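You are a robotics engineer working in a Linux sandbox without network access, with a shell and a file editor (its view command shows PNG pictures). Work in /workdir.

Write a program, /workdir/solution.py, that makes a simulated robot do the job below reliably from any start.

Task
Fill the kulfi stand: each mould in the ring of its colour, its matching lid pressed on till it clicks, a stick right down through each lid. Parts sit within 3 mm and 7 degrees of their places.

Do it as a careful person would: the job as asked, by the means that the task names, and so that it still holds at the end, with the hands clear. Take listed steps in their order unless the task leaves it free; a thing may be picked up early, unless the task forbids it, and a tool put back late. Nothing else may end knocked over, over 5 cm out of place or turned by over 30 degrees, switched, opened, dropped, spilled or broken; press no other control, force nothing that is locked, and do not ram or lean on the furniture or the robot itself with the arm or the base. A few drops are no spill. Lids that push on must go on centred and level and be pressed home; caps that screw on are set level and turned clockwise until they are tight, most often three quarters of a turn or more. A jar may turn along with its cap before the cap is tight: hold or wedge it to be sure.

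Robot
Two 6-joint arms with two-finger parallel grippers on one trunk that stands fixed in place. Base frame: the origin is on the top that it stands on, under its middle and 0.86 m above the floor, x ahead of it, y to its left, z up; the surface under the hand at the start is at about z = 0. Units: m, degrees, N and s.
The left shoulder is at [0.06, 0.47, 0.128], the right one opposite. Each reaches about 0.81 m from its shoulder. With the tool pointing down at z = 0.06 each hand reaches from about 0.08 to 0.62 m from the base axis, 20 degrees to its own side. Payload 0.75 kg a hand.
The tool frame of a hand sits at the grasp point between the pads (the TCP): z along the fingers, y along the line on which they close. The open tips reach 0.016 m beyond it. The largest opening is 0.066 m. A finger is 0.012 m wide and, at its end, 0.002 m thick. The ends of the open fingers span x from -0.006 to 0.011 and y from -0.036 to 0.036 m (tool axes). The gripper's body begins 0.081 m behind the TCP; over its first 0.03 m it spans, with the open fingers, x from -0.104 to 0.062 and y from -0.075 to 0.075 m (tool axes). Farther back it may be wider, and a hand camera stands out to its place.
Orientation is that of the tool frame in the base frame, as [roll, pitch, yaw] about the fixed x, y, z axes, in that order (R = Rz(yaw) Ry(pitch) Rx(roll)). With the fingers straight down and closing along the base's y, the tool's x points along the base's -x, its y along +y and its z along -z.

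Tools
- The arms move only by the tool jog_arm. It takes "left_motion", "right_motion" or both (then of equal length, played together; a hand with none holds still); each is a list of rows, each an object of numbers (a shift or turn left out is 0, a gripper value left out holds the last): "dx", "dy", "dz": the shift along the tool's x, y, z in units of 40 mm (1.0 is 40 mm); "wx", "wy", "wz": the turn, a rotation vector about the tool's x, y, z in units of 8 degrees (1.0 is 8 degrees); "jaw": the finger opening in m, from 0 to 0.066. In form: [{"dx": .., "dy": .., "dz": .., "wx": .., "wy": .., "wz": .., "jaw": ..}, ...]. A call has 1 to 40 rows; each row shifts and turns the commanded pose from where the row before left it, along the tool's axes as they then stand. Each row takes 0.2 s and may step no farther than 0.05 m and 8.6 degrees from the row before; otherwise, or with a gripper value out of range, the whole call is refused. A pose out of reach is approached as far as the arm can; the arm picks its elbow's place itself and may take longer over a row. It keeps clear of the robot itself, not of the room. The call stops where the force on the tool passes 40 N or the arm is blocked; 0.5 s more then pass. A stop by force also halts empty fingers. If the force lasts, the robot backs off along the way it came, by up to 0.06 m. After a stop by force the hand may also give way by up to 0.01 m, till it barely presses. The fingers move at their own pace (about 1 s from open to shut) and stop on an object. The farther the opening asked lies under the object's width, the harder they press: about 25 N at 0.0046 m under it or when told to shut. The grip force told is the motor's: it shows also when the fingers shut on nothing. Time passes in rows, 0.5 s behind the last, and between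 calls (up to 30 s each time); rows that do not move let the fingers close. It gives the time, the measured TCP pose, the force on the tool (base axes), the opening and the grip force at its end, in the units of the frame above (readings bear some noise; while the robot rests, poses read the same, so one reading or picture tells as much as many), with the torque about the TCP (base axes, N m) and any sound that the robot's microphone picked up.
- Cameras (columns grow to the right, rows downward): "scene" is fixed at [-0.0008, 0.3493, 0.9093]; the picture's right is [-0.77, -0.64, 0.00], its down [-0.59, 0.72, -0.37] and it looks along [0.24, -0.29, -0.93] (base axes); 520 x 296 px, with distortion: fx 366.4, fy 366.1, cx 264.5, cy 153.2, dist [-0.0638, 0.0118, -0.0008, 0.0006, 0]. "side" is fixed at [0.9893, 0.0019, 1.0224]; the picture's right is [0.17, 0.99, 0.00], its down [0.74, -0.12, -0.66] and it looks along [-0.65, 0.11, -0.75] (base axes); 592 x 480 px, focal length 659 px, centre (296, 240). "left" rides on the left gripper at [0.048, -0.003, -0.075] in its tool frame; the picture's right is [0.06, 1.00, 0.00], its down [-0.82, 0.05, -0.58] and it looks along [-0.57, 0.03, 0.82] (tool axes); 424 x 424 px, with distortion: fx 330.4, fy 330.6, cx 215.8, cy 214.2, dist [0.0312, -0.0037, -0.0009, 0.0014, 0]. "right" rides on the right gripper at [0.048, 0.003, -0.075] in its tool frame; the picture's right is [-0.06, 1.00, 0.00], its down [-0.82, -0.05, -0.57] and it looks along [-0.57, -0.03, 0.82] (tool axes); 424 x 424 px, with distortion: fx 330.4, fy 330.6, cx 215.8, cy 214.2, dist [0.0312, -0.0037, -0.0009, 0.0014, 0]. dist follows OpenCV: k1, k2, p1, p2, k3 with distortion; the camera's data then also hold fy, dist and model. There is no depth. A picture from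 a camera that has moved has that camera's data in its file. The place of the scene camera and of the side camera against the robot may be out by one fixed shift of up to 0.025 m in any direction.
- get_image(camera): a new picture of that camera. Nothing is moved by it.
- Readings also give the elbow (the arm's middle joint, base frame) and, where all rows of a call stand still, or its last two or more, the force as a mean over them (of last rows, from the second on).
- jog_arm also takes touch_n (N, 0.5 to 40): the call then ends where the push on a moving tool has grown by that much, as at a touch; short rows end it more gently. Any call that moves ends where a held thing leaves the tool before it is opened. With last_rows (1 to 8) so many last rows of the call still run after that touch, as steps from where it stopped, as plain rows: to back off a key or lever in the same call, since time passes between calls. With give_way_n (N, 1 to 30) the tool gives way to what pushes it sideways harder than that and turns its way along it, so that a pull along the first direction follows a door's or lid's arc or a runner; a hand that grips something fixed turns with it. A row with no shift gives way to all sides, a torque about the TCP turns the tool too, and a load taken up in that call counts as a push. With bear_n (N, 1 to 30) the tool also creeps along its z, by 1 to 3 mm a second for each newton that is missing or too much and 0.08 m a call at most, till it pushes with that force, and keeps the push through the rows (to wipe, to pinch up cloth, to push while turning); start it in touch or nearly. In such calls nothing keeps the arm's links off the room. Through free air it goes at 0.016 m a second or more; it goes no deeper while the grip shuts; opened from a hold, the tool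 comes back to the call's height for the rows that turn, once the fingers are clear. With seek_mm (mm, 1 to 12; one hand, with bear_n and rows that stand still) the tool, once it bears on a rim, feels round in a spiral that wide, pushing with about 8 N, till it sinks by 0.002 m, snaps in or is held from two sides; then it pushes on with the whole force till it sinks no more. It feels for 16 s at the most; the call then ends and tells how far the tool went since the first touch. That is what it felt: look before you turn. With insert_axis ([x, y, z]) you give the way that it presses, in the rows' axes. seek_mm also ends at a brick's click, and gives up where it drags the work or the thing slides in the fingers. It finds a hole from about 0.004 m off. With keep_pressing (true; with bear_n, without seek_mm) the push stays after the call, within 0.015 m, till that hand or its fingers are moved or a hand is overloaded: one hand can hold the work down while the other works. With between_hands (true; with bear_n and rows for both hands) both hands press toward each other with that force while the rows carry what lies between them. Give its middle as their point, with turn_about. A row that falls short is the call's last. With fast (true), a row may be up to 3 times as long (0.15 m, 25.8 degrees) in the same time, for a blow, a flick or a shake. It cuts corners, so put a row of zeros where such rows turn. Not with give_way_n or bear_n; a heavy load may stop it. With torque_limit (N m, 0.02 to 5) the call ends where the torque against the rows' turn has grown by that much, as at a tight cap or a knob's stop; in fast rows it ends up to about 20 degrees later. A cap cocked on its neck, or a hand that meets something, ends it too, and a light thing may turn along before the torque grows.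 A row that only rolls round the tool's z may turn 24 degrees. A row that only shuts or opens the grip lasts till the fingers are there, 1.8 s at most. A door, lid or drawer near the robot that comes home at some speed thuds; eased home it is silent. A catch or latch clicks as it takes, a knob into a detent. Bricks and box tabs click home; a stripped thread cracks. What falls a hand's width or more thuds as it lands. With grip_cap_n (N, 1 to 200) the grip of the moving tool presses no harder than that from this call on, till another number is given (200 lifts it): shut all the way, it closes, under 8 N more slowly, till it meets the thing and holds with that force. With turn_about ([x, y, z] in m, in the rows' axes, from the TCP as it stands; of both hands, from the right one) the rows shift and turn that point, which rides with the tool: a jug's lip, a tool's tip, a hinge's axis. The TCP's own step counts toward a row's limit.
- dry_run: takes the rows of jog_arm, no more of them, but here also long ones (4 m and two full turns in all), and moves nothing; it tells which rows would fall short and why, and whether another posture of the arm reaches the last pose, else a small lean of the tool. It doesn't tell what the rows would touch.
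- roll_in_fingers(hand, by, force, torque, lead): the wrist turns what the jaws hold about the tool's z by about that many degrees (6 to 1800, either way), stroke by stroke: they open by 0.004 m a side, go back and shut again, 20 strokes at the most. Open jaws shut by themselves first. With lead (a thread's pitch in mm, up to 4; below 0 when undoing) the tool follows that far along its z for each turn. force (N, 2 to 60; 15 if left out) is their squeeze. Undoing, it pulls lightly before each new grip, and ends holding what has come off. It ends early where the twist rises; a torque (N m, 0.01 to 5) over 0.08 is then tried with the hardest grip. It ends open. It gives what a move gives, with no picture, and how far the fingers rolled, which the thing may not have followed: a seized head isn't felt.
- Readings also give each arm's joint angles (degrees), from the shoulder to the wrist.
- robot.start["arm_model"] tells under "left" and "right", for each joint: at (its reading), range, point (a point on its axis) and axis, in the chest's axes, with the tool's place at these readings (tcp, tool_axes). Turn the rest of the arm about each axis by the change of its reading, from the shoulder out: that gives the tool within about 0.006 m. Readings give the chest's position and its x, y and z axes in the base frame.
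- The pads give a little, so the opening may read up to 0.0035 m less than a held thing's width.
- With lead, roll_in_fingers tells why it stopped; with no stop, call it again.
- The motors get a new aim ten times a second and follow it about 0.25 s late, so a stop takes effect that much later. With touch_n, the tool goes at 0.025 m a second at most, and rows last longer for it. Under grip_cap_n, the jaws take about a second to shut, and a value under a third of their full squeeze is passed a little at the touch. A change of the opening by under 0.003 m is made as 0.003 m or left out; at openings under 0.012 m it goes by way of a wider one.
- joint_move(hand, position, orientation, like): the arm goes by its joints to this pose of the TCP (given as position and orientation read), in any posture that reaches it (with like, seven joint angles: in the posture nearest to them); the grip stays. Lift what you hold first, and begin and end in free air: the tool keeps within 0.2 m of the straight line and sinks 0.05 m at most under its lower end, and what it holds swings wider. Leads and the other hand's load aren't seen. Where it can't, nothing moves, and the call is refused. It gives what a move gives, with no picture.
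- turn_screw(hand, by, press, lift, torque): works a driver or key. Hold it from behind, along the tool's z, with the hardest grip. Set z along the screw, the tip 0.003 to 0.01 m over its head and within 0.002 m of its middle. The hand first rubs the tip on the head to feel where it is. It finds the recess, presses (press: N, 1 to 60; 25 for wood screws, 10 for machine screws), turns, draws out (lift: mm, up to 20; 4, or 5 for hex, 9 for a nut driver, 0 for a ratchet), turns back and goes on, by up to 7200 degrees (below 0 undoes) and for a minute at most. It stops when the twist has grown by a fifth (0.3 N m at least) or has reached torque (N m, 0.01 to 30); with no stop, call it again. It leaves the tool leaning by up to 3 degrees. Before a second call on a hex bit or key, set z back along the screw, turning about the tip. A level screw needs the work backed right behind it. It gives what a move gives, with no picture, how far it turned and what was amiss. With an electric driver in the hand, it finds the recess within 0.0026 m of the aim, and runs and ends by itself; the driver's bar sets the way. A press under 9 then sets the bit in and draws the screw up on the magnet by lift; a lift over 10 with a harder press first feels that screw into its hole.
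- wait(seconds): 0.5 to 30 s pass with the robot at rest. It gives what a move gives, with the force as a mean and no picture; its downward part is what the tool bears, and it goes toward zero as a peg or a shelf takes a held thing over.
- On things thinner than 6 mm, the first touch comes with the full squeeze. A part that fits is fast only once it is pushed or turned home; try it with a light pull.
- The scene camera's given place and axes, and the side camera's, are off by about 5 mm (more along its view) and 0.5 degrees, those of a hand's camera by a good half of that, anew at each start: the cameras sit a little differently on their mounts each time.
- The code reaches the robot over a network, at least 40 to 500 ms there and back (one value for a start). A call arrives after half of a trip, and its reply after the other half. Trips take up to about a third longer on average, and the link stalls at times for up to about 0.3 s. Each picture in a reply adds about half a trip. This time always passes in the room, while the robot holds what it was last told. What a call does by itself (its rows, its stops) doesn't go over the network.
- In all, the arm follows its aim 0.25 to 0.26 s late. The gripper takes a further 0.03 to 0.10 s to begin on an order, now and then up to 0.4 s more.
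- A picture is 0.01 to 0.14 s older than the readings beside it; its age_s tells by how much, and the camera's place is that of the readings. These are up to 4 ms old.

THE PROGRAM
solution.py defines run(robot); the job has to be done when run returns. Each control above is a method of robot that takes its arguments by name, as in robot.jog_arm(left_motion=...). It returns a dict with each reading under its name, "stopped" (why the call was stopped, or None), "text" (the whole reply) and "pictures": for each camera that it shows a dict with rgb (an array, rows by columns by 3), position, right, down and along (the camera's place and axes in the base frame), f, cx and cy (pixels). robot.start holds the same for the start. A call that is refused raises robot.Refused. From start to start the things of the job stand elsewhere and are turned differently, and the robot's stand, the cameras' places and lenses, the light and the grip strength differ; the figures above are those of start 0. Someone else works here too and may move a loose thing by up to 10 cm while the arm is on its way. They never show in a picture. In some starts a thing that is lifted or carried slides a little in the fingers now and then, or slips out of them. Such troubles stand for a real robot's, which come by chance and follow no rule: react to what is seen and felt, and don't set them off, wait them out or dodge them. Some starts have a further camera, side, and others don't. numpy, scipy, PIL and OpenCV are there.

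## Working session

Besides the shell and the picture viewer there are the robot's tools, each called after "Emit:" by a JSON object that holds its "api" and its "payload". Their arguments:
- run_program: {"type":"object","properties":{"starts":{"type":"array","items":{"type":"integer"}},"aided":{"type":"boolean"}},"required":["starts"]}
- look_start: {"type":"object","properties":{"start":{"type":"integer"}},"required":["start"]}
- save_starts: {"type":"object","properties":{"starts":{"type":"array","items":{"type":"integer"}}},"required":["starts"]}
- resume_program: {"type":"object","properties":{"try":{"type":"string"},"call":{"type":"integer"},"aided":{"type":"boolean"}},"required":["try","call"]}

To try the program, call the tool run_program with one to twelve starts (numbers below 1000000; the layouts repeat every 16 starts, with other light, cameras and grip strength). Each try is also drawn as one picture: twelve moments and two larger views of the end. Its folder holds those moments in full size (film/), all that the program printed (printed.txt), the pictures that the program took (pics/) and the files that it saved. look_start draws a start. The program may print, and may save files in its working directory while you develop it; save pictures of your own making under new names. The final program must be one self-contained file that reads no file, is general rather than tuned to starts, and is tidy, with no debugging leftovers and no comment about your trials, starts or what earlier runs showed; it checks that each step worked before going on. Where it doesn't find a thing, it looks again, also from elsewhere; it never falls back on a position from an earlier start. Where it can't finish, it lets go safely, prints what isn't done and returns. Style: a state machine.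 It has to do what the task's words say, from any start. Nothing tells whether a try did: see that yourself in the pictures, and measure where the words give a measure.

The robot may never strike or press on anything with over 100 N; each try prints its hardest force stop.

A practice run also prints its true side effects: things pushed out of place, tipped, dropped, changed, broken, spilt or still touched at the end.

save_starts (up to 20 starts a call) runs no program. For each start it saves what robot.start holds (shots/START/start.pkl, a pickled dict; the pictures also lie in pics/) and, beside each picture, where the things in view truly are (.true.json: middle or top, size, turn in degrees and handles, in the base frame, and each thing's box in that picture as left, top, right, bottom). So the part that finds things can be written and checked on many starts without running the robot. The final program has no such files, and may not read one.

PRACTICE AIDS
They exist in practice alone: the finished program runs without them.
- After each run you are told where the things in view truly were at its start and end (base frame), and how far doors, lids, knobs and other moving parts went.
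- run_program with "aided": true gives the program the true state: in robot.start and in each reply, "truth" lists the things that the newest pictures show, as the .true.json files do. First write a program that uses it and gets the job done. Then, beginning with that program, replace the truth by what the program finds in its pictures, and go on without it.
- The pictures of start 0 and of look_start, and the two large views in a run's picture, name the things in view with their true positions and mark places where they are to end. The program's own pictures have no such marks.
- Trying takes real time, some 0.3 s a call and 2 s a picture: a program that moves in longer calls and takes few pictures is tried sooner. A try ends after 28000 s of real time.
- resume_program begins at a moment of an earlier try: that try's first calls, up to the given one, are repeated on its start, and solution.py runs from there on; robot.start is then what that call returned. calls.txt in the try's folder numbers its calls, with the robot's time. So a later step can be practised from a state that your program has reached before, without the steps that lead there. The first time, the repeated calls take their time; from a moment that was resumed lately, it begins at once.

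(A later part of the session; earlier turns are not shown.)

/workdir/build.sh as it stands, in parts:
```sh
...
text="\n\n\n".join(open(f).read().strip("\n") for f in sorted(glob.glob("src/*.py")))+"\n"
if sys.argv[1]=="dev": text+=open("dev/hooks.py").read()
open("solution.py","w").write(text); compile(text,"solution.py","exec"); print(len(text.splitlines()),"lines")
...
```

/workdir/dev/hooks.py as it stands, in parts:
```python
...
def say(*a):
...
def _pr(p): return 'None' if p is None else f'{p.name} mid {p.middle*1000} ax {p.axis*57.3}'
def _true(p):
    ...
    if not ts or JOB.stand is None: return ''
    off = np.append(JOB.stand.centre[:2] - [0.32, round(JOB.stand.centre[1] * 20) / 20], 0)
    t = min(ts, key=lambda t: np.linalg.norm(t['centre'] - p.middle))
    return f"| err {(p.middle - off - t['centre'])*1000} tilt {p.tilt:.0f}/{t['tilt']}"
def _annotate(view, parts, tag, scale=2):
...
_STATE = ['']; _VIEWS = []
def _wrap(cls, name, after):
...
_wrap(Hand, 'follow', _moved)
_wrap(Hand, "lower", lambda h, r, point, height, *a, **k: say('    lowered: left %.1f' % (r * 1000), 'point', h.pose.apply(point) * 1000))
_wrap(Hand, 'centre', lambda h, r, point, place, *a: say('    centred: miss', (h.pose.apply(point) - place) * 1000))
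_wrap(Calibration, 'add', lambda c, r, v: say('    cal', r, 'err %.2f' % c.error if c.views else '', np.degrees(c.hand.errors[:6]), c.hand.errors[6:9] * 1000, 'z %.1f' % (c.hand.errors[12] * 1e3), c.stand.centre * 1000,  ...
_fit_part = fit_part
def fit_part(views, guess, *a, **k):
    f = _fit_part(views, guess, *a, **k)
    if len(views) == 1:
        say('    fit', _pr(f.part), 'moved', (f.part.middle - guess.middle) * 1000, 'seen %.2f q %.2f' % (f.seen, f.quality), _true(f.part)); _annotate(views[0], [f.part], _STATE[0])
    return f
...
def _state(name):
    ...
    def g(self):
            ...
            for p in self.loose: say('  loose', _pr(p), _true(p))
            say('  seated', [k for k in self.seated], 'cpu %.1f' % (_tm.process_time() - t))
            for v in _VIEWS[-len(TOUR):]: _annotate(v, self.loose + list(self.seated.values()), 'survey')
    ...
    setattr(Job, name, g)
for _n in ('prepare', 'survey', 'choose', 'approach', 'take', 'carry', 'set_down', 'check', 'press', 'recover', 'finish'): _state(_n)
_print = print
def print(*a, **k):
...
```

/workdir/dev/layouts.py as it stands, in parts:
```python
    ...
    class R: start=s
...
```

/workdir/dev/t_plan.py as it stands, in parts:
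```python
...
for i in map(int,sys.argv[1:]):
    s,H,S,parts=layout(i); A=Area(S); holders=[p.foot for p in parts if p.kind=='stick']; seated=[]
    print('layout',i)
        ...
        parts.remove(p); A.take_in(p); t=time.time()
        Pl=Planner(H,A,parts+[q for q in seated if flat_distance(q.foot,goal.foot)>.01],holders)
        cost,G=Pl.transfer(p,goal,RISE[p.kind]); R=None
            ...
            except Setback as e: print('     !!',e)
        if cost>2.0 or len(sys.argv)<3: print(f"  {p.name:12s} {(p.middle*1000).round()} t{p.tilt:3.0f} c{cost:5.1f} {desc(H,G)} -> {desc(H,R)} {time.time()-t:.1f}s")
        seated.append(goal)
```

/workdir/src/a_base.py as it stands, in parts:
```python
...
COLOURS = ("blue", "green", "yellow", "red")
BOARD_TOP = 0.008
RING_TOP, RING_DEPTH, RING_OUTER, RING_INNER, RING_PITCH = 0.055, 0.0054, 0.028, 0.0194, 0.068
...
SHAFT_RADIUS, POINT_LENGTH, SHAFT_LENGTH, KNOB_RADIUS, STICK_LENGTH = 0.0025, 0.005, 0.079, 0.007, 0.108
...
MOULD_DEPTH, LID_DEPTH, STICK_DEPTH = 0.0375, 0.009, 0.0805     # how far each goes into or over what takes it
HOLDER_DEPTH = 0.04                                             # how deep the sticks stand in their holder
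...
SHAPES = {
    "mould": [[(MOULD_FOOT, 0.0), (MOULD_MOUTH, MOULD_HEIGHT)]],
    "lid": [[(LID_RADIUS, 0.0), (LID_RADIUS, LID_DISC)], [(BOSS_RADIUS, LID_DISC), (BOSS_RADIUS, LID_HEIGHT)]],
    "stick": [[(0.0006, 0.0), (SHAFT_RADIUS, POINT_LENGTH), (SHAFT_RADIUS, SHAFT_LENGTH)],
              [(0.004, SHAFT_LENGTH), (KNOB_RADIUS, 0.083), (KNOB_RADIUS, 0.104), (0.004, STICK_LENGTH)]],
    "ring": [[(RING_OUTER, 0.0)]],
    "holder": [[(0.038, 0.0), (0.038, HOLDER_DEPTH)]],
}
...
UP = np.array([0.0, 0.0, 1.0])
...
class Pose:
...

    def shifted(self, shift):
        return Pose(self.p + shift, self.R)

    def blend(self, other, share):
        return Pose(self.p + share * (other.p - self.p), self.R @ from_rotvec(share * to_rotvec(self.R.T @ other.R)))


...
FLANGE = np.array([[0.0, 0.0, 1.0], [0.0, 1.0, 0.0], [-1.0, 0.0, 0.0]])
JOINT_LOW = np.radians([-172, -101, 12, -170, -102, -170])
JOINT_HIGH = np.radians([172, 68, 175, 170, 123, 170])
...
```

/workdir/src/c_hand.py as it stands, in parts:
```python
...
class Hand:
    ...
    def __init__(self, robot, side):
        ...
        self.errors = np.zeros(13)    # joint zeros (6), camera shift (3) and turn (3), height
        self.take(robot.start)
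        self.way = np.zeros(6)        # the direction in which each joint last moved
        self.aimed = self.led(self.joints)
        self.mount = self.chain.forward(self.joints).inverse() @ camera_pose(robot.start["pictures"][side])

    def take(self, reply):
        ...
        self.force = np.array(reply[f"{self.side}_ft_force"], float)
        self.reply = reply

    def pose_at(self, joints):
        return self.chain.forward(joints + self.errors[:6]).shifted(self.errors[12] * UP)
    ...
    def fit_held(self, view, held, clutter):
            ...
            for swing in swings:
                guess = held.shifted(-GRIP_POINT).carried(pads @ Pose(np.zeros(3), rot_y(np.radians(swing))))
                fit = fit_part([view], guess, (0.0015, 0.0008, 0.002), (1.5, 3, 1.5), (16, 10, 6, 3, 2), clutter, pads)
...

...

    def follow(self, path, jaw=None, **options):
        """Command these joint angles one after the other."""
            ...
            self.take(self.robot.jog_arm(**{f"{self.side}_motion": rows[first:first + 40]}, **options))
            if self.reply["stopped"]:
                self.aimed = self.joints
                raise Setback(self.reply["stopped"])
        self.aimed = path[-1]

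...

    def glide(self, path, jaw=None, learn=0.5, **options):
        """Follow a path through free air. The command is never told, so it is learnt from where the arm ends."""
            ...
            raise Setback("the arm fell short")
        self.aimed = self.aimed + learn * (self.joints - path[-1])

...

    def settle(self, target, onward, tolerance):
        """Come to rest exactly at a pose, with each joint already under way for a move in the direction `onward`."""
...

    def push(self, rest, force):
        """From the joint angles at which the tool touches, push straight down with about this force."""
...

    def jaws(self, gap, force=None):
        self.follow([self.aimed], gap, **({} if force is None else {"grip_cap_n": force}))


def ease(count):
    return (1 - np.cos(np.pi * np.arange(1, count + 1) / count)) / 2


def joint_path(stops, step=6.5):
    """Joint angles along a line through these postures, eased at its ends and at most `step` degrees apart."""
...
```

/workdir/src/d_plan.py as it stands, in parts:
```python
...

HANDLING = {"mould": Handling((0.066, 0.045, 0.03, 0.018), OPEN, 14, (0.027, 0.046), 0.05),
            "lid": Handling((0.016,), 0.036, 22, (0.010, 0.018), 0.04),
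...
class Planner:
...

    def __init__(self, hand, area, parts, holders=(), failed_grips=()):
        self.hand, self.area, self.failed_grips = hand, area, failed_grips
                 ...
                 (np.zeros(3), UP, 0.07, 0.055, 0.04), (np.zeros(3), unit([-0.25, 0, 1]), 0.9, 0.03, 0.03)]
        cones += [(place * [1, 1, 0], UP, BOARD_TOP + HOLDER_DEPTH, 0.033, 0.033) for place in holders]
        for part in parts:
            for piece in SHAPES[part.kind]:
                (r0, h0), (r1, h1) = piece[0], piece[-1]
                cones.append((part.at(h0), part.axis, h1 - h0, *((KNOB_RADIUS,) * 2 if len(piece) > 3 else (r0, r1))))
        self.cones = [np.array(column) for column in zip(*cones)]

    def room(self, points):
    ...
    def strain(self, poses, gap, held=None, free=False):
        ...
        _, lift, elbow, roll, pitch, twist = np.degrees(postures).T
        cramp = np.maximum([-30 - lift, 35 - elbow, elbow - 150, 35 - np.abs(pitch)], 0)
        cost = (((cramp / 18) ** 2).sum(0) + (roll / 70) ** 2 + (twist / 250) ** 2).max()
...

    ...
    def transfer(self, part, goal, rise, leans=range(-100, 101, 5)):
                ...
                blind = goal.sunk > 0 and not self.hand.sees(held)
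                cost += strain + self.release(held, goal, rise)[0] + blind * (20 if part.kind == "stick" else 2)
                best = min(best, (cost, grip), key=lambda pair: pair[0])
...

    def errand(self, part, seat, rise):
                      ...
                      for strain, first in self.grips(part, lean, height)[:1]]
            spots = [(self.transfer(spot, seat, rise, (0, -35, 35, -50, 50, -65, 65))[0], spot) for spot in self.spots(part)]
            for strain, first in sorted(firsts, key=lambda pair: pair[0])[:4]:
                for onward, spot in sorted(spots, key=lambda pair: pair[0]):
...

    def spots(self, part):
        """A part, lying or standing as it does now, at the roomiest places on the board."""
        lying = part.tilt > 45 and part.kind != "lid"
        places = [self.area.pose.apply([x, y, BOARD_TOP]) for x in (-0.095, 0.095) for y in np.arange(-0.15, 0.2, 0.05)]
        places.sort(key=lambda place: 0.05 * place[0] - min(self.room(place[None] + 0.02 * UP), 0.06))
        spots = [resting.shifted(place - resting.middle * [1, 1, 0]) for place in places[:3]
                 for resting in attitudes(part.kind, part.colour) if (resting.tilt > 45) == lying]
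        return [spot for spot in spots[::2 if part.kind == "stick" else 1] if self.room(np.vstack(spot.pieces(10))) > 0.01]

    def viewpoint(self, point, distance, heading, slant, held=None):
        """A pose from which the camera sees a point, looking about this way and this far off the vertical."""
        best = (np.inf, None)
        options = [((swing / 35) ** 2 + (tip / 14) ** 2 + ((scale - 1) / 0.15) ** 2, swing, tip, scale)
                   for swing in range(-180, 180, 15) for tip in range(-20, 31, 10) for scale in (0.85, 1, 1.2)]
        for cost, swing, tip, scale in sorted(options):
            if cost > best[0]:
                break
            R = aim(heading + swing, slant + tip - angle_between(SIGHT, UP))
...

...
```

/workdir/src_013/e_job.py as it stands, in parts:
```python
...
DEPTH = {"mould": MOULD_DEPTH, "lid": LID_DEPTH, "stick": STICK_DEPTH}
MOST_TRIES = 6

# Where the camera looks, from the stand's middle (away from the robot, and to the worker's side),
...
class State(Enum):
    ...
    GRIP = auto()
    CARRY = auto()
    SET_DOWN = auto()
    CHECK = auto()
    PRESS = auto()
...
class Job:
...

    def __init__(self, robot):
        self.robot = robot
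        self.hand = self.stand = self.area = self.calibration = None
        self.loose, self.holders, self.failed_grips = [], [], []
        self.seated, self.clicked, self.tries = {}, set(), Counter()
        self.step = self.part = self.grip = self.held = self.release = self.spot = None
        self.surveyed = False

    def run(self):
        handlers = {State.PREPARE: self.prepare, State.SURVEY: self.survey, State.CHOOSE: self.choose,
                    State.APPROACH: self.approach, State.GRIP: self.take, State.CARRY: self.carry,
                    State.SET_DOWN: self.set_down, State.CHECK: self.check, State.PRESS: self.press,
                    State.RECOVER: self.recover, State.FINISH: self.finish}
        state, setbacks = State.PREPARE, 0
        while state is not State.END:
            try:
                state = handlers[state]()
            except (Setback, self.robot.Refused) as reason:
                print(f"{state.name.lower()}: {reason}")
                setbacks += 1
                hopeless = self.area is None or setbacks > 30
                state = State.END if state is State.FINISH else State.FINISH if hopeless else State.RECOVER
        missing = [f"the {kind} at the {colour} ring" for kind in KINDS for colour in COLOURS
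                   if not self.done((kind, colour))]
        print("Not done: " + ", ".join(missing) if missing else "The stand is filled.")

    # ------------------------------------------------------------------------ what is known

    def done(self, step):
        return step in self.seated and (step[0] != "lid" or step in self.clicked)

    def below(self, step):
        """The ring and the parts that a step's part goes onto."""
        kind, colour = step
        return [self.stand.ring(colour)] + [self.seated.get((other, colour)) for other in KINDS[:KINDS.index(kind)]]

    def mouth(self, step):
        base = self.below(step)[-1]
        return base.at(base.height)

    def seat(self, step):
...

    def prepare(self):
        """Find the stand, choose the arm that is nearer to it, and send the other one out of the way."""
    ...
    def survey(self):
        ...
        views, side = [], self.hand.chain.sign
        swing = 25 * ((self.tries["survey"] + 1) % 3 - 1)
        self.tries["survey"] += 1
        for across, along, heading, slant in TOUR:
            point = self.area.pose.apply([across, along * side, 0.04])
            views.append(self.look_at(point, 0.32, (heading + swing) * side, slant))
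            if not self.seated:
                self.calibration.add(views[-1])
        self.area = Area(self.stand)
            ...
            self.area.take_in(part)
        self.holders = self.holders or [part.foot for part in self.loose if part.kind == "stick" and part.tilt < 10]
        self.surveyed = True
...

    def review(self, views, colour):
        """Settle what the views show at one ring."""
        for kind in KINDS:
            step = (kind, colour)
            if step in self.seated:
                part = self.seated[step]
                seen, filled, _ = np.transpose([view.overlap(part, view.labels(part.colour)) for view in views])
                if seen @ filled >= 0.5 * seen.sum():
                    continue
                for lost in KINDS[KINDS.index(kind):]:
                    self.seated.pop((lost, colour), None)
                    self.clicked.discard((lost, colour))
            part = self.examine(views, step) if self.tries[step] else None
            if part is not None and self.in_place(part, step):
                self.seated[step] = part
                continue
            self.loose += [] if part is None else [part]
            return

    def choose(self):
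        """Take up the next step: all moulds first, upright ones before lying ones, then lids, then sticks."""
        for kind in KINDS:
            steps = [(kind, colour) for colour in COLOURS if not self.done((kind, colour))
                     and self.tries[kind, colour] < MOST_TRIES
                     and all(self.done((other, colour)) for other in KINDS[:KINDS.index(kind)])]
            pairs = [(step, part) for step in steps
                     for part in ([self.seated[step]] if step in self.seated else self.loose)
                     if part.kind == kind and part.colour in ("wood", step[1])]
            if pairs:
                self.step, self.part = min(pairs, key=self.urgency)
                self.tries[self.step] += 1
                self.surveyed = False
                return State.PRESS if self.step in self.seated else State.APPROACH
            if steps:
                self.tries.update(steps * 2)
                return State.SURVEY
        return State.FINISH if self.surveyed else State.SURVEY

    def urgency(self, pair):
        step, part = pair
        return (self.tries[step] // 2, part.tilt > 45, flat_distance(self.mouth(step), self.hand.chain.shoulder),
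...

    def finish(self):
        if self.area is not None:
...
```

```bash
cd /workdir && python3 - <<'P'
s=open('src/a_base.py').read()
s=s.replace('''    def shifted(self, shift):
        return replace(self, foot=self.foot + shift)
''','''    def shifted(self, shift):
        return replace(self, foot=self.foot + shift)

    def turned(self, pivot, R):
        return self.carried(Pose(pivot - R @ pivot, R))
''')
s=s.replace("JOINT_LOW = np.radians([-172, -101, 12,","JOINT_LOW = np.radians([-172, -101, 28,")
open('src/a_base.py','w').write(s)

s=open('src/c_hand.py').read()
s=s.replace('''        self.way = np.zeros(6) ''','''        self.clicks = 0
        self.way = np.zeros(6) ''').replace('''        self.take(robot.start)
        self.clicks = 0
''','''        self.clicks = 0
        self.take(robot.start)
''')
s=s.replace('''        self.reply = reply

''','''        self.clicks += any(sound in str(reply.get("heard")) for sound in ("snap", "click"))
        self.stopped = reply.get("stopped")

''')
s=s.replace('''            if self.reply["stopped"]:
                self.aimed = self.joints
                raise Setback(self.reply["stopped"])''','''            if self.stopped:
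                self.aimed = self.joints
                raise Setback(self.stopped)''')
s=s.replace('''guess = held.shifted(-GRIP_POINT).carried(pads @ Pose(np.zeros(3), rot_y(np.radians(swing))))''','''guess = held.turned(GRIP_POINT, rot_y(np.radians(swing))).carried(self.pose)''')
s=s.replace("learn=0.5, **options):","**options):").replace("self.aimed + learn * (self.joints - path[-1])","self.aimed + 0.35 * (self.joints - path[-1])")
a=s.index('    def settle('); b=s.index('    def push(')
s=s[:a]+'''    def rise(self, height):
        """Go up, straight as far as the arm reaches that."""
        if Chain.allows(self.joints_for(self.pose.shifted(height * UP), self.joints)):
            self.line(self.pose.shifted(height * UP), 0.012)
        else:
            self.glide(joint_path([self.joints, self.raised(self.joints, height)], 3))

    def settle(self, target, point, tolerance):
        """Come down to a pose; anew, as long as the joints' friction leaves this point of the tool beside its place."""
        for attempt in range(4):
            if attempt:
                self.line(target.shifted(0.006 * UP), 0.01)
            self.line(target, 0.006, touch_n=10)
            if flat_distance(self.pose.apply(point), target.apply(point)) < tolerance:
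                return

    def lower(self, target, force):
        """Go to a pose, unless the tool meets this force on the way. Gives by how much it stayed above."""
        try:
            self.line(target, 0.005, touch_n=force)
        except Setback:
            if not self.stopped or "left the tool" in self.stopped:
                raise
        return self.pose.p[2] - target.p[2]

'''+s[b:]
open('src/c_hand.py','w').write(s)

s=open('src/d_plan.py').read()
s=s.replace("Handling((0.066, 0.045, 0.03, 0.018), OPEN, 14,","Handling((0.066, 0.045, 0.03, 0.018), OPEN, 22,")
s=s.replace('''        cones += [(place * [1, 1, 0], UP, BOARD_TOP + HOLDER_DEPTH, 0.033, 0.033) for place in holders]
        for part in parts:
            for piece in SHAPES[part.kind]:
                (r0, h0), (r1, h1) = piece[0], piece[-1]
                cones.append((part.at(h0), part.axis, h1 - h0, *((KNOB_RADIUS,) * 2 if len(piece) > 3 else (r0, r1))))
''','''        for part in parts:
            for piece in SHAPES[part.kind]:
                radii, heights = np.transpose(piece)
                ends = radii if len(piece) == 2 else [radii.max()] * 2
                cones.append((part.at(heights[0]), part.axis, heights[-1] - heights[0], *ends))
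''').replace("def __init__(self, hand, area, parts, holders=(), failed_grips=()):","def __init__(self, hand, area, parts, failed_grips=()):")
s=s.replace("35 - elbow, elbow - 150","45 - elbow, elbow - 150")
s=s.replace('''blind * (20 if part.kind == "stick" else 2)''','''blind * (20 if part.kind == "stick" else 8)''')
s=s.replace('''for spot in self.spots(part)]
''','''
                     for spot in self.spots(part) if (spot.tilt > 45) == (part.tilt > 45 and part.kind != "lid")]
''').replace('''(0, -35, 35, -50, 50, -65, 65))[0], spot) 
''','''(0, -35, 35, -55, 55, -65, 65))[0], spot)
''')
a=s.index('    def spots('); b=s.index('    def viewpoint(')
s=s[:a]+'''    def spots(self, part):
        """The ways in which a part can be left at the roomiest places on the board."""
        places = [self.area.pose.apply([x, y, BOARD_TOP]) for x in (-0.095, 0.095) for y in np.arange(-0.15, 0.2, 0.05)]
        places.sort(key=lambda place: 0.05 * place[0] - min(self.room(place[None] + 0.02 * UP), 0.06))
        ways = attitudes(part.kind, part.colour)[slice(1, None, 2) if part.kind == "stick" else slice(None)]
        spots = [way.shifted(place - way.middle * [1, 1, 0]) for place in places[:3] for way in ways]
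        return [spot for spot in spots if self.room(np.vstack(spot.pieces(10))) > 0.01]

    def refuge(self, held):
        """The spot on which a held part is most easily left."""
        cost, spot = min(((self.release(held, spot, HOVER)[0] + (spot.tilt > 45), spot) for spot in self.spots(held)),
                         key=lambda pair: pair[0], default=(np.inf, None))
        if cost == np.inf:
            raise Setback(f"there is no place to leave the {held.name}")
        return spot

'''+s[b:]
open('src/d_plan.py','w').write(s)
s=open('src/a_base.py').read()
s=s.replace("[[(0.038, 0.0), (0.038, HOLDER_DEPTH)]]","[[(0.035, 0.0), (0.035, HOLDER_DEPTH)]]")
open('src/a_base.py','w').write(s)

s=open('src/e_job.py').read()
s=s.replace('''    CARRY = auto()
''','''    CARRY = auto()
    ENTER = auto()
''')
a=s.index('    def __init__(self, robot):'); b=s.index('    def prepare(')
s=s[:a]+'''    def __init__(self, robot):
        self.robot = robot
        self.hand = self.stand = self.area = self.calibration = None
        self.loose, self.holders, self.failed_grips = [], [], []
        self.seated, self.clicked, self.tries = {}, set(), Counter()
        self.step = self.part = self.grip = self.spot = self.release = None
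        self.gripped = self.held = None     # the part in the tool's frame: as it was taken, and as it was last seen
        self.clear = 0.0                    # how high the tool has to be before the part in it may move sideways
        self.fumbles = self.surveys = 0
        self.surveyed = False

    def run(self):
        handlers = {State.PREPARE: self.prepare, State.SURVEY: self.survey, State.CHOOSE: self.choose,
                    State.APPROACH: self.approach, State.GRIP: self.take, State.CARRY: self.carry,
                    State.ENTER: self.enter, State.SET_DOWN: self.set_down, State.CHECK: self.check,
                    State.PRESS: self.press, State.RECOVER: self.recover, State.FINISH: self.finish}
        state, setbacks = State.PREPARE, 0
        while state is not State.END:
            try:
                state = handlers[state]()
            except (Setback, self.robot.Refused) as reason:
                print(f"{state.name.lower()}: {reason}")
                setbacks += 1
                hopeless = self.area is None or setbacks > (40 if self.held is None else 50)
                state = State.END if state is State.FINISH else State.FINISH if hopeless else State.RECOVER
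        missing = [f"the {kind} at the {colour} ring" for kind in KINDS for colour in COLOURS
                   if not self.done((kind, colour))]
        print("Not done: " + ", ".join(missing) if missing else "The stand is filled.")

    # ------------------------------------------------------------------------ what is known

    def done(self, step):
        return step in self.seated and (step[0] != "lid" or step in self.clicked)

    def below(self, step):
        """The ring and the parts that a step's part goes onto."""
        kind, colour = step
        return [self.stand.ring(colour)] + [self.seated.get((other, colour)) for other in KINDS[:KINDS.index(kind)]]

    def seat(self, step):
        """The step's part as it is to end."""
        kind, colour = step
        foot = self.stand.ring(colour).foot * [1, 1, 0] + SEAT_LEVEL[kind] * UP
        return Part(kind, "wood" if kind == "stick" else colour, foot, UP, 0.0 if kind == "lid" else DEPTH[kind])

    def misfit(self, part, step):
        """How far a part's top is beside its place, and how far above it."""
        top = part.at(part.height) - self.seat(step).at(part.height)
        return np.hypot(top[0], top[1]), top[2]

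    def in_place(self, part, step):
        beside, above = self.misfit(part, step)
        if part.kind == "lid" and step not in self.clicked:
            return beside < 0.006 and above < 0.0042 and part.tilt < 6.5
        return beside < (0.004 if part.kind == "stick" else 0.003) and above < 0.0028 and part.tilt < 4

    def askew(self, part, step):
        """Is a part in or on its seat, so that it only has to be set straight and pushed home?"""
        beside, above = self.misfit(part, step)
        return step in self.clicked or beside < 0.02 and above < {"mould": 0.003, "lid": -1, "stick": 0.05}[part.kind]

    def note(self, part, step):
        """Take note of what has been found at a seat: the step's part, well or badly placed, or nothing."""
        self.seated.pop(step, None)
        if part is None:
            self.clicked.discard(step)
        elif self.in_place(part, step):
            self.seated[step] = part
        else:
            self.loose.append(part)
        return step in self.seated

    def things(self):
        return self.loose + list(self.seated.values()) + self.holders

    def alike(self, part):
        """The other known things that share a part's colour."""
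        rings = [self.stand.ring(colour) for colour in COLOURS]
        return [other for other in rings + self.things() if other.colour == part.colour and other is not part]

    def planner(self, spare=()):
        return Planner(self.hand, self.area, [part for part in self.things() if part not in spare], self.failed_grips)

    def travel(self, pose, jaw=None):
        self.hand.glide(self.planner().route(pose, self.hand.gap if jaw is None else jaw, self.held), jaw)

    def look_at(self, point, distance, heading, slant):
        pose = self.planner().viewpoint(point, distance, heading, slant, self.held)
        if pose is None:
            raise Setback("no place to look from")
        self.travel(pose, OPEN if self.held is None else None)
        return self.hand.look()

    def examine(self, views, step):
        """The step's part, if the views show it in or on its seat; the mould may lean in its ring."""
        seat, (ring, *under) = self.seat(step), self.below(step)
        search = Search(views, seat.colour, [ring] + under[1:], self.area)
        leans = [np.zeros(3)] + [np.radians(lean) * toward(way) for lean in (6, 12) for way in range(0, 360, 45)]
        rises = [0.001] if seat.kind == "lid" else np.arange(0, DEPTH[seat.kind], 0.006)
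        guesses = [seat.turned(ring.foot, from_rotvec(lean)) for lean in leans]
        guesses += [replace(seat.shifted(rise * UP), sunk=max(seat.sunk - rise, 0.0)) for rise in rises]
        guess = max(guesses, key=lambda part: search.score(part) - 0.006 * part.tilt)
        shift = (0.002, 0.002, 0.002) if seat.kind == "lid" else (0.001, 0.001, 0.003)
        fit = fit_part(views, guess, shift, 3, (12, 8, 5, 3, 2), [part for part in (ring, *under) if part.colour == seat.colour],
                       Pose(ring.foot, np.eye(3)))
        return fit.part if fit.quality > 0.5 and search.score(fit.part) > 0.3 else None

    # ------------------------------------------------------------------------------- states

'''+s[b:]
s=s.replace('''MOST_TRIES = 6
''','''SEAT_LEVEL = {"mould": RING_TOP - MOULD_DEPTH, "lid": 0.0835, "stick": 0.026}
MOST_TRIES = 6
''')
s=s.replace('''        swing = 25 * ((self.tries["survey"] + 1) % 3 - 1)
        self.tries["survey"] += 1
''','''        swing = (0, 25, -25)[self.surveys % 3]
        self.surveys += 1
''').replace("            if not self.seated:\n                self.calibration","            if not self.tries:\n                self.calibration")
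s=s.replace('''self.holders = self.holders or [part.foot for part in self.loose if part.kind == "stick" and part.tilt < 10]''','''self.holders = self.holders or [replace(part, kind="holder", sunk=0.0) for part in self.loose
                                        if part.kind == "stick" and part.tilt < 10]''')
a=s.index('    def review('); b=s.index('    def finish(')
s=s[:a]+'''    def review(self, views, colour):
        """Settle what the views show at one ring, from the bottom up."""
        steps, sound = [(kind, colour) for kind in KINDS], True
        for step, above in zip(steps, steps[1:] + [None]):
            if sound and step in self.seated and (above in self.seated or above in self.clicked or self.tries[above]):
                part = self.seated[step]
                seen, filled, _ = np.transpose([view.overlap(part, view.labels(part.colour)) for view in views])
                if seen @ filled >= 0.5 * seen.sum() and self.examine(views, above) is not None:
                    continue
            sound = self.note(self.examine(views, step) if sound and self.tries[step] else None, step)

    def choose(self):
        """Take up the next step: all moulds first, upright ones before lying ones, then lids, then sticks."""
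        for kind in KINDS:
            steps = [(kind, colour) for colour in COLOURS if not self.done((kind, colour))
                     and self.tries[kind, colour] < MOST_TRIES
                     and all(self.done((other, colour)) for other in KINDS[:KINDS.index(kind)])]
            pairs = [(step, part) for step in steps
                     for part in ([self.seated[step]] if step in self.seated else self.loose)
                     if part.kind == kind and part.colour in ("wood", step[1])
                     and not any(self.askew(part, (kind, other)) for other in COLOURS if kind == "stick" and other != step[1])]
            if pairs:
                self.step, self.part = min(pairs, key=self.urgency)
                self.tries[self.step] += 1
                self.surveyed = False
                return State.PRESS if self.step in self.seated else State.APPROACH
            if steps:
                self.tries.update(steps * 2)
                return State.SURVEY
        return State.FINISH if self.surveyed else State.SURVEY

    def urgency(self, pair):
        (step, part), shoulder = pair, self.hand.chain.shoulder
        return (not self.askew(part, step), self.tries[step] // 2, part.tilt > 45,
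                flat_distance(self.seat(step).foot, shoulder), -flat_distance(part.foot, shoulder))

    def approach(self):
        """Plan a grip, go to it, and see that the part is still there."""
        part, seat = self.part, self.seat(self.step)
        planner = self.planner([part, *self.below(self.step)])
        self.grip, self.spot = planner.errand(part, seat, DEPTH[part.kind] + HOVER)
        self.failed_grips.append(self.grip)
        self.travel(backed_off(self.grip), OPEN)
        if not self.hand.reaches(self.grip):
            return State.CHOOSE
        view = self.hand.look()
        if not self.still_there(view, part):
            return State.SURVEY
        clutter = [other for other in self.alike(part) if other.kind != "holder"]
        fit = fit_part([view], part, (0.002, 0.002, 0.0007), 1.5, (12, 8, 5, 3, 2), clutter)
        if fit.quality > 0.6:
            self.loose[self.loose.index(part)] = self.part = fit.part
            self.grip = pose_for(part.carried(self.grip.inverse()), fit.part, self.grip.R)
        return State.GRIP

    def still_there(self, view, part):
        seen, filled, _ = view.overlap(part, view.labels(part.colour))
        return seen < 0.15 or filled > (0.5 if part.kind == "stick" else 0.7)

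    def take(self):
        """Close in on the part and grip it."""
        hand, part, handling = self.hand, self.part, HANDLING[self.part.kind]
        hand.line(backed_off(self.grip, 0.028), 0.015)
        if not self.still_there(hand.look(), part):
            raise Setback(f"the {part.name} is no longer there")
        hand.line(backed_off(self.grip, 0.02), 0.008, handling.opening)
        if hand.lower(self.grip, 9) > 0.003:
            raise Setback(f"something is in the way of the {part.name}")
        hand.jaws(0.0, handling.force)
        if not handling.hold[0] < hand.gap < handling.hold[1]:
            raise Setback(f"the {part.name} is not between the fingers")
        held = part.carried(hand.pose.inverse())
        self.gripped = self.held = replace(held, foot=held.foot * [1, 0, 1], axis=unit(held.axis * [1, 0, 1]), sunk=0.0)
        self.clear, self.fumbles = hand.pose.p[2] + max(handling.lift, part.sunk + 0.015), 0
        self.loose.remove(part)
        self.failed_grips.pop()
        if self.askew(part, self.step):
            self.spot, self.release = None, pose_for(self.held, self.seat(self.step), hand.pose.R)
            return State.SET_DOWN
        return State.CARRY

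    def holds(self):
        return self.held is not None and HANDLING[self.held.kind].hold[0] < self.hand.gap < HANDLING[self.held.kind].hold[1]

    def measure_held(self, view, sunk=0.0):
        """Find anew how the part lies in the fingers. Gives how far that has turned it from what was known."""
        if not self.holds():
            raise Setback(f"the {self.held.name} has left the fingers")
        known = self.held
        for prior in (self.gripped, known):
            if (held := self.hand.fit_held(view, replace(prior, sunk=sunk), self.alike(known))) is not None:
                self.held = replace(held, sunk=0.0)
                return angle_between(known.axis, held.axis)
        raise Setback(f"the {known.name} cannot be made out in the fingers")

    def goal(self):
        """Where the held part is to be set down, straight under the mouth that takes it, and how deep it goes in."""
        if self.spot:
            return self.spot.shifted(0.0015 * UP), 0.0
        seat, base = self.seat(self.step), self.below(self.step)[-1]
        return seat.shifted((base.at(base.height) - seat.foot) * [1, 1, 0]), DEPTH[seat.kind]

    def carry(self):
        """Bring the part over its goal, or over a free spot if it is held amiss, and see how it is held there."""
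        hand = self.hand
        if hand.pose.p[2] < self.clear - 0.003:
            hand.rise(self.clear - hand.pose.p[2])
        self.clear = 0.0
        goal, depth = self.goal()
        planner = self.planner(() if self.spot else self.below(self.step))
        cost, self.release = planner.release(self.held, goal, depth + HOVER)
        if cost == np.inf or self.fumbles >= MOST_FUMBLES and not self.spot:
            self.spot = self.planner().refuge(self.held)
            return State.CARRY
        self.travel(self.release.shifted((depth + HOVER) * UP))
        view = hand.look()
        try:
            if self.measure_held(view) > 6 and self.fumbles < 2 * MOST_FUMBLES:
                self.fumbles += 1
                return State.CARRY
        except Setback:
            if not self.spot or not self.holds():
                raise
        if goal.kind == "stick" and not self.spot:
            view.hidden |= view.cover([self.held.carried(hand.pose)], 3)
            ring, mould, lid = self.below(self.step)
            fit = fit_part([view], lid, (0.0015, 0.0015, 0.0004), 1.5, (8, 5, 3, 2), [ring, mould])
            if fit.quality > 0.7:
                self.seated["lid", lid.colour] = fit.part
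        self.release = pose_for(self.held, self.goal()[0], self.release.R)
        return State.SET_DOWN if self.spot else State.ENTER

    def enter(self):
        """Centre the part over the mouth that takes it, and ease it in."""
        hand, (goal, depth) = self.hand, self.goal()
        hand.line(self.release.shifted((depth + 0.01) * UP), 0.008)
        if self.measure_held(hand.look()) > 4:
            raise Setback(f"the {goal.name} has turned in the fingers")
        self.release = pose_for(self.held, goal, self.release.R)
        self.clear = self.release.p[2] + depth + 0.012
        hand.settle(self.release.shifted((depth + 0.003) * UP), self.held.foot, 0.0008 if goal.kind == "lid" else 0.0013)
        if goal.kind != "lid":
            if hand.lower(self.release.shifted((depth - 0.018) * UP), 9 + 2 * self.fumbles) > 0.004:
                raise Setback(f"the {goal.name} does not go in")
            if self.measure_held(hand.look(), 0.018) > 6:
                raise Setback(f"the {goal.name} has been pushed aside")
        return State.SET_DOWN

    def set_down(self):
        """Let the part down all the way while feeling for resistance, let go and draw back."""
        hand, kind, clicks = self.hand, self.held.kind, self.hand.clicks
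        if self.spot:
            tips = self.release.apply(finger_points(HANDLING[kind].opening))[:, 2].min()
            hand.lower(self.release.shifted(max(BOARD_TOP + 0.002 - tips, 0.0) * UP), 8)
        elif hand.lower(self.release.shifted(-0.001 * (kind == "stick") * UP), 16 if kind == "stick" else 9) > 0.005:
            raise Setback(f"the {self.held.name} does not go down")
        if kind == "lid" and hand.clicks > clicks:
            self.clicked.add(self.step)
        hand.let_go(HANDLING[kind].opening)
        placed, self.held = self.held.carried(hand.pose), None
        hand.line(backed_off(hand.pose, 0.04), 0.015)
        if self.spot:
            self.loose.append(placed)
            return State.SURVEY
        self.seated[self.step] = self.seat(self.step)
        return State.CHECK

    def check(self):
        """Look at the part that has just been set down or pressed."""
        seat = self.seat(self.step)
        view = self.look_at(seat.at(seat.height - 0.01), 0.18, heading_of(-self.hand.pose.R[:, 0]), 38)
        part = self.examine([view], self.step)
        if part is None or not self.in_place(part, self.step):
            return State.SURVEY
        self.seated[self.step] = part
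        return State.CHOOSE

    def press(self):
        """Press a lid with a fingertip on each side of its boss, harder and harder till it clicks."""
        hand, lid, clicks = self.hand, self.seated[self.step], self.hand.clicks
        level = self.seat(self.step).shifted((lid.middle - self.seat(self.step).foot) * [1, 1, 0] + 0.001 * UP)
        poses = self.planner([lid, *self.below(self.step)]).grips(level, 0)
        if not poses:
            raise Setback(f"the {lid.name} cannot be reached")
        pose = poses[0][1]
        self.travel(pose.shifted(0.03 * UP), 0.028)
        hand.settle(pose.shifted(0.004 * UP), GRIP_POINT, 0.0012)
        hand.line(pose.shifted(-0.002 * UP), 0.004)
        rest = hand.aimed
        for force in range(6, 39, 4):
            hand.push(rest, force)
            if hand.clicks > clicks or hand.force[2] > 33:
                break
        # A lid that stays silent under two full presses, and lies level and low, was home already.
        if hand.clicks > clicks or self.tries["press", self.step]:
            self.clicked.add(self.step)
        self.tries["press", self.step] += 1
        self.failed_grips.append(pose)
        hand.follow([rest])
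        hand.rise(0.04)
        return State.CHECK

    def recover(self):
        """After a setback: go on with a part that is still held, else let go, draw back and look anew."""
        hand = self.hand
        self.fumbles += 1
        if self.holds() and self.fumbles < 3 * MOST_FUMBLES and self.step not in self.clicked:
            return State.CARRY
        self.held = None
        hand.let_go(min(hand.gap + 0.025, OPEN))
        hand.rise(0.04)
        return State.SURVEY

'''+s[b:]
s=s.replace("MOST_TRIES = 6\n","MOST_TRIES, MOST_FUMBLES = 7, 4     # how often a step is taken up, and how often it may fail with one grip\n")
open('src/e_job.py','w').write(s)

s=open('src/c_hand.py').read()
s=s.replace('''{"grip_cap_n": force}))
''','''{"grip_cap_n": force}))

    def let_go(self, gap):
        """Take the load off the tool, so that it stays where it is, and open the fingers."""
        self.way = np.zeros(6)
        self.follow([self.led(self.joints)])
        self.jaws(gap)
''')
open('src/c_hand.py','w').write(s)

s=open('dev/hooks.py').read()
s=s.replace('''_wrap(Hand, "lower", lambda h, r, point, height, *a, **k: say('    lowered: left %.1f' % (r * 1000), 'point', h.pose.apply(point) * 1000))
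_wrap(Hand, 'centre', lambda h, r, point, place, *a: say('    centred: miss', (h.pose.apply(point) - place) * 1000))''','''_wrap(Hand, "lower", lambda h, r, target, *a, **k: say('    lowered: miss', (h.pose.p - target.p) * 1000, 'F', h.force))
_wrap(Hand, 'settle', lambda h, r, target, point, *a: say('    settled: miss', (h.pose.apply(point) - target.apply(point)) * 1000))''')
s=s.replace('''    if len(views) == 1:
        say('    fit',''','''    _FITS.append(f)
    if len(views) == 1 and not _QUIET:
        say('    fit',''').replace("_fit_part = fit_part\n","""_fit_part = fit_part; _FITS = []; _QUIET = []
_fit_held = Hand.fit_held
def _held(h, view, held, clutter):
    _QUIET.append(1); _FITS.clear(); r = _fit_held(h, view, held, clutter); _QUIET.clear()
    p = None if r is None else r.carried(h.pose)
    f = max(_FITS, key=lambda f: f.quality) if r is None else min(_FITS, key=lambda f: np.linalg.norm(f.part.foot - p.foot))
    say('    held', _pr(p), 'lean %.1f' % np.degrees(np.arctan2(r.axis[0], -r.axis[2])) if r else '', 'slid', None if r is None else (r.at(HANDLING[r.kind].height) - JOB.gripped.at(HANDLING[r.kind].height)) * 1000, 'seen %.2f q %.2f n%d' % (f.seen, f.quality, len(_FITS)), _true(f.part))
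    _annotate(view, [f.part], _STATE[0]); return r
Hand.fit_held = _held
""")
s=s.replace("'carry', 'set_down',","'carry', 'enter', 'set_down',")
s=s.replace("""    off = np.append(JOB.stand.centre[:2] - [0.32, round(JOB.stand.centre[1] * 20) / 20], 0)
    t = min(ts, key=lambda t: np.linalg.norm(t['centre'] - p.middle))
    return f"| err {(p.middle - off - t['centre'])*1000}""","""    G = Pose(JOB.stand.centre * [1, 1, 0], rot_z(np.radians((JOB.stand.heading + 45) % 90 - 45))) @ Pose(np.array([-0.32, -round(JOB.stand.centre[1] * 20) / 20, 0]), np.eye(3))
    t = min(ts, key=lambda t: np.linalg.norm(G.apply(t['centre']) - p.middle))
    return f"| err {(p.middle - G.apply(t['centre']))*1000}""")
s=s.replace("say('  seated', [k for k in self.seated],","say('  seated', ' '.join(f'{c[0]}{k[0]}:%.1f/%+.1f/%.0f' % (*np.multiply(self.misfit(p, (k, c)), 1000), p.tilt) for (k, c), p in self.seated.items()),")
open('dev/hooks.py','w').write(s)
s=open('dev/t_plan.py').read()
s=s.replace("holders=[p.foot for p in parts if p.kind=='stick']","holders=[replace(p,kind='holder',sunk=0.) for p in parts if p.kind=='stick']").replace("if flat_distance(q.foot,goal.foot)>.01],holders)","if flat_distance(q.foot,goal.foot)>.01]+holders)").replace("cost>2.0","cost>4.0")
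open('dev/t_plan.py','w').write(s)
P
./build.sh dev; cd dev; (python3 t_plan.py 0 1 2 3 4 5 6 7 > /tmp/p1 & python3 t_plan.py 8 9 10 11 12 13 14 15 >/tmp/p2; wait); cat /tmp/p1 /tmp/p2 | grep -v '^layout' | sed 's/q\[[^]]*\]//g' | cut -c1-150
```

```text
1620 lines
     relay hd   -2 ln -27 roll  15 x264  (array([225., 150.,  27.]), -120, 'hd   60 ln  30 roll   0 x273 ')
  yellow mould [133. 318.  18.] t 84 c 20.6 hd  178 ln   6 roll -15 x183  -> hd    0 ln  90 roll  -0 x233  9.5s
  yellow lid   [481.  98.  18.] t 16 c  7.8 hd  180 ln -14 roll   0 x521  -> hd  -45 ln -30 roll  -0 x455  1.0s
  blue lid     [482. 277.  18.] t 16 c  9.0 hd  180 ln -14 roll   0 x522  -> hd   30 ln -30 roll  -0 x472  1.8s
  green mould  [138.  58.  18.] t 84 c  8.0 hd    2 ln  25 roll -15 x177  -> hd -165 ln -60 roll  -0 x282  1.0s
  yellow mould [126. 294.  19.] t 84 c  7.6 hd   -2 ln  30 roll  15 x154  -> hd -165 ln -55 roll   0 x291  1.3s
  blue mould   [138. 222.  19.] t 84 c  4.9 hd   -0 ln  29 roll   0 x166  -> hd  180 ln -55 roll   0 x283  1.3s
  yellow lid   [464. 114.  20.] t  0 c  5.3 hd -135 ln -25 roll   0 x512  -> hd  -45 ln -25 roll   0 x449  2.1s
  blue lid     [491. 288.  16.] t 12 c  9.3 hd  180 ln -18 roll   0 x523  -> hd   30 ln -30 roll  -0 x472  1.5s
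  yellow mould [138. 287.  18.] t 84 c  5.9 hd   -2 ln  30 roll  15 x166  -> hd  180 ln -55 roll   0 x281  1.5s
  yellow lid   [487.  85.  17.] t 14 c  8.4 hd  180 ln -16 roll   0 x523  -> hd  -45 ln -30 roll   0 x455  0.9s
  red mould    [120.  70.  18.] t 84 c  6.1 hd    2 ln  25 roll -15 x159  -> hd -150 ln -60 roll  -0 x305  1.0s
     relay hd  178 ln  37 roll -15 x314  (array([225., 100.,  27.]), -120, 'hd   60 ln  30 roll   0 x273 ')
  yellow mould [120. 344.  18.] t 84 c  inf None -> None 8.9s
  stick        [356. -74.  62.] t  0 c  4.8 hd  150 ln -50 roll   0 x354  -> hd -135 ln -50 roll   0 x341  1.2s
     relay hd  178 ln  37 roll -15 x309  (array([225., 150.,  27.]), -120, 'hd   60 ln  30 roll   0 x273 ')
  yellow mould [115. 339.  19.] t 84 c  inf None -> None 9.7s
  blue mould   [130. 248.  18.] t 84 c  4.9 hd   -0 ln  29 roll   0 x158  -> hd  180 ln -55 roll   0 x283  1.2s
  yellow lid   [464.  75.  20.] t  0 c  5.3 hd  180 ln  -5 roll   0 x515  -> hd  -45 ln  -5 roll   0 x425  2.0s
  blue lid     [480. 318.  18.] t 17 c  8.8 hd  180 ln -13 roll   0 x522  -> hd   30 ln -30 roll   0 x472  1.8s
  yellow mould [193. 440.  46.] t  0 c  4.1 hd -165 ln  30 roll   0 x347  -> hd   90 ln  30 roll   0 x395  2.8s
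  yellow lid   [479.  41.  19.] t 18 c 11.9 hd  151 ln -20 roll   9 x529  -> hd  -45 ln -35 roll  -0 x466  0.7s
  blue lid     [487. 381.  17.] t 13 c  4.6 hd  165 ln -32 roll   3 x502  -> hd -165 ln -45 roll  -0 x309  1.8s
  blue mould   [137. 272.  18.] t 84 c  4.9 hd   -0 ln  29 roll   0 x165  -> hd  180 ln -55 roll   0 x283  1.1s
  yellow lid   [492. 130.  16.] t 12 c  8.6 hd  180 ln -18 roll   0 x524  -> hd  -45 ln -30 roll  -0 x455  0.9s
  yellow mould [138. 281.  19.] t 84 c  5.4 hd   -0 ln  29 roll   0 x166  -> hd  180 ln -55 roll   0 x283  1.4s
  yellow lid   [479.  70.  19.] t 18 c  7.2 hd  180 ln -17 roll   0 x514  -> hd  -45 ln -35 roll  -0 x466  0.9s
  stick        [356. -74.  62.] t  0 c  4.8 hd  150 ln -50 roll   0 x354  -> hd -135 ln -50 roll   0 x341  1.2s
  blue mould   [136. 244.  19.] t 84 c  4.9 hd   -0 ln  29 roll   0 x164  -> hd  180 ln -55 roll   0 x283  1.1s
  yellow lid   [491.  55.  16.] t 12 c  9.4 hd  165 ln -23 roll   3 x522  -> hd  -45 ln -35 roll  -0 x466  0.8s
```

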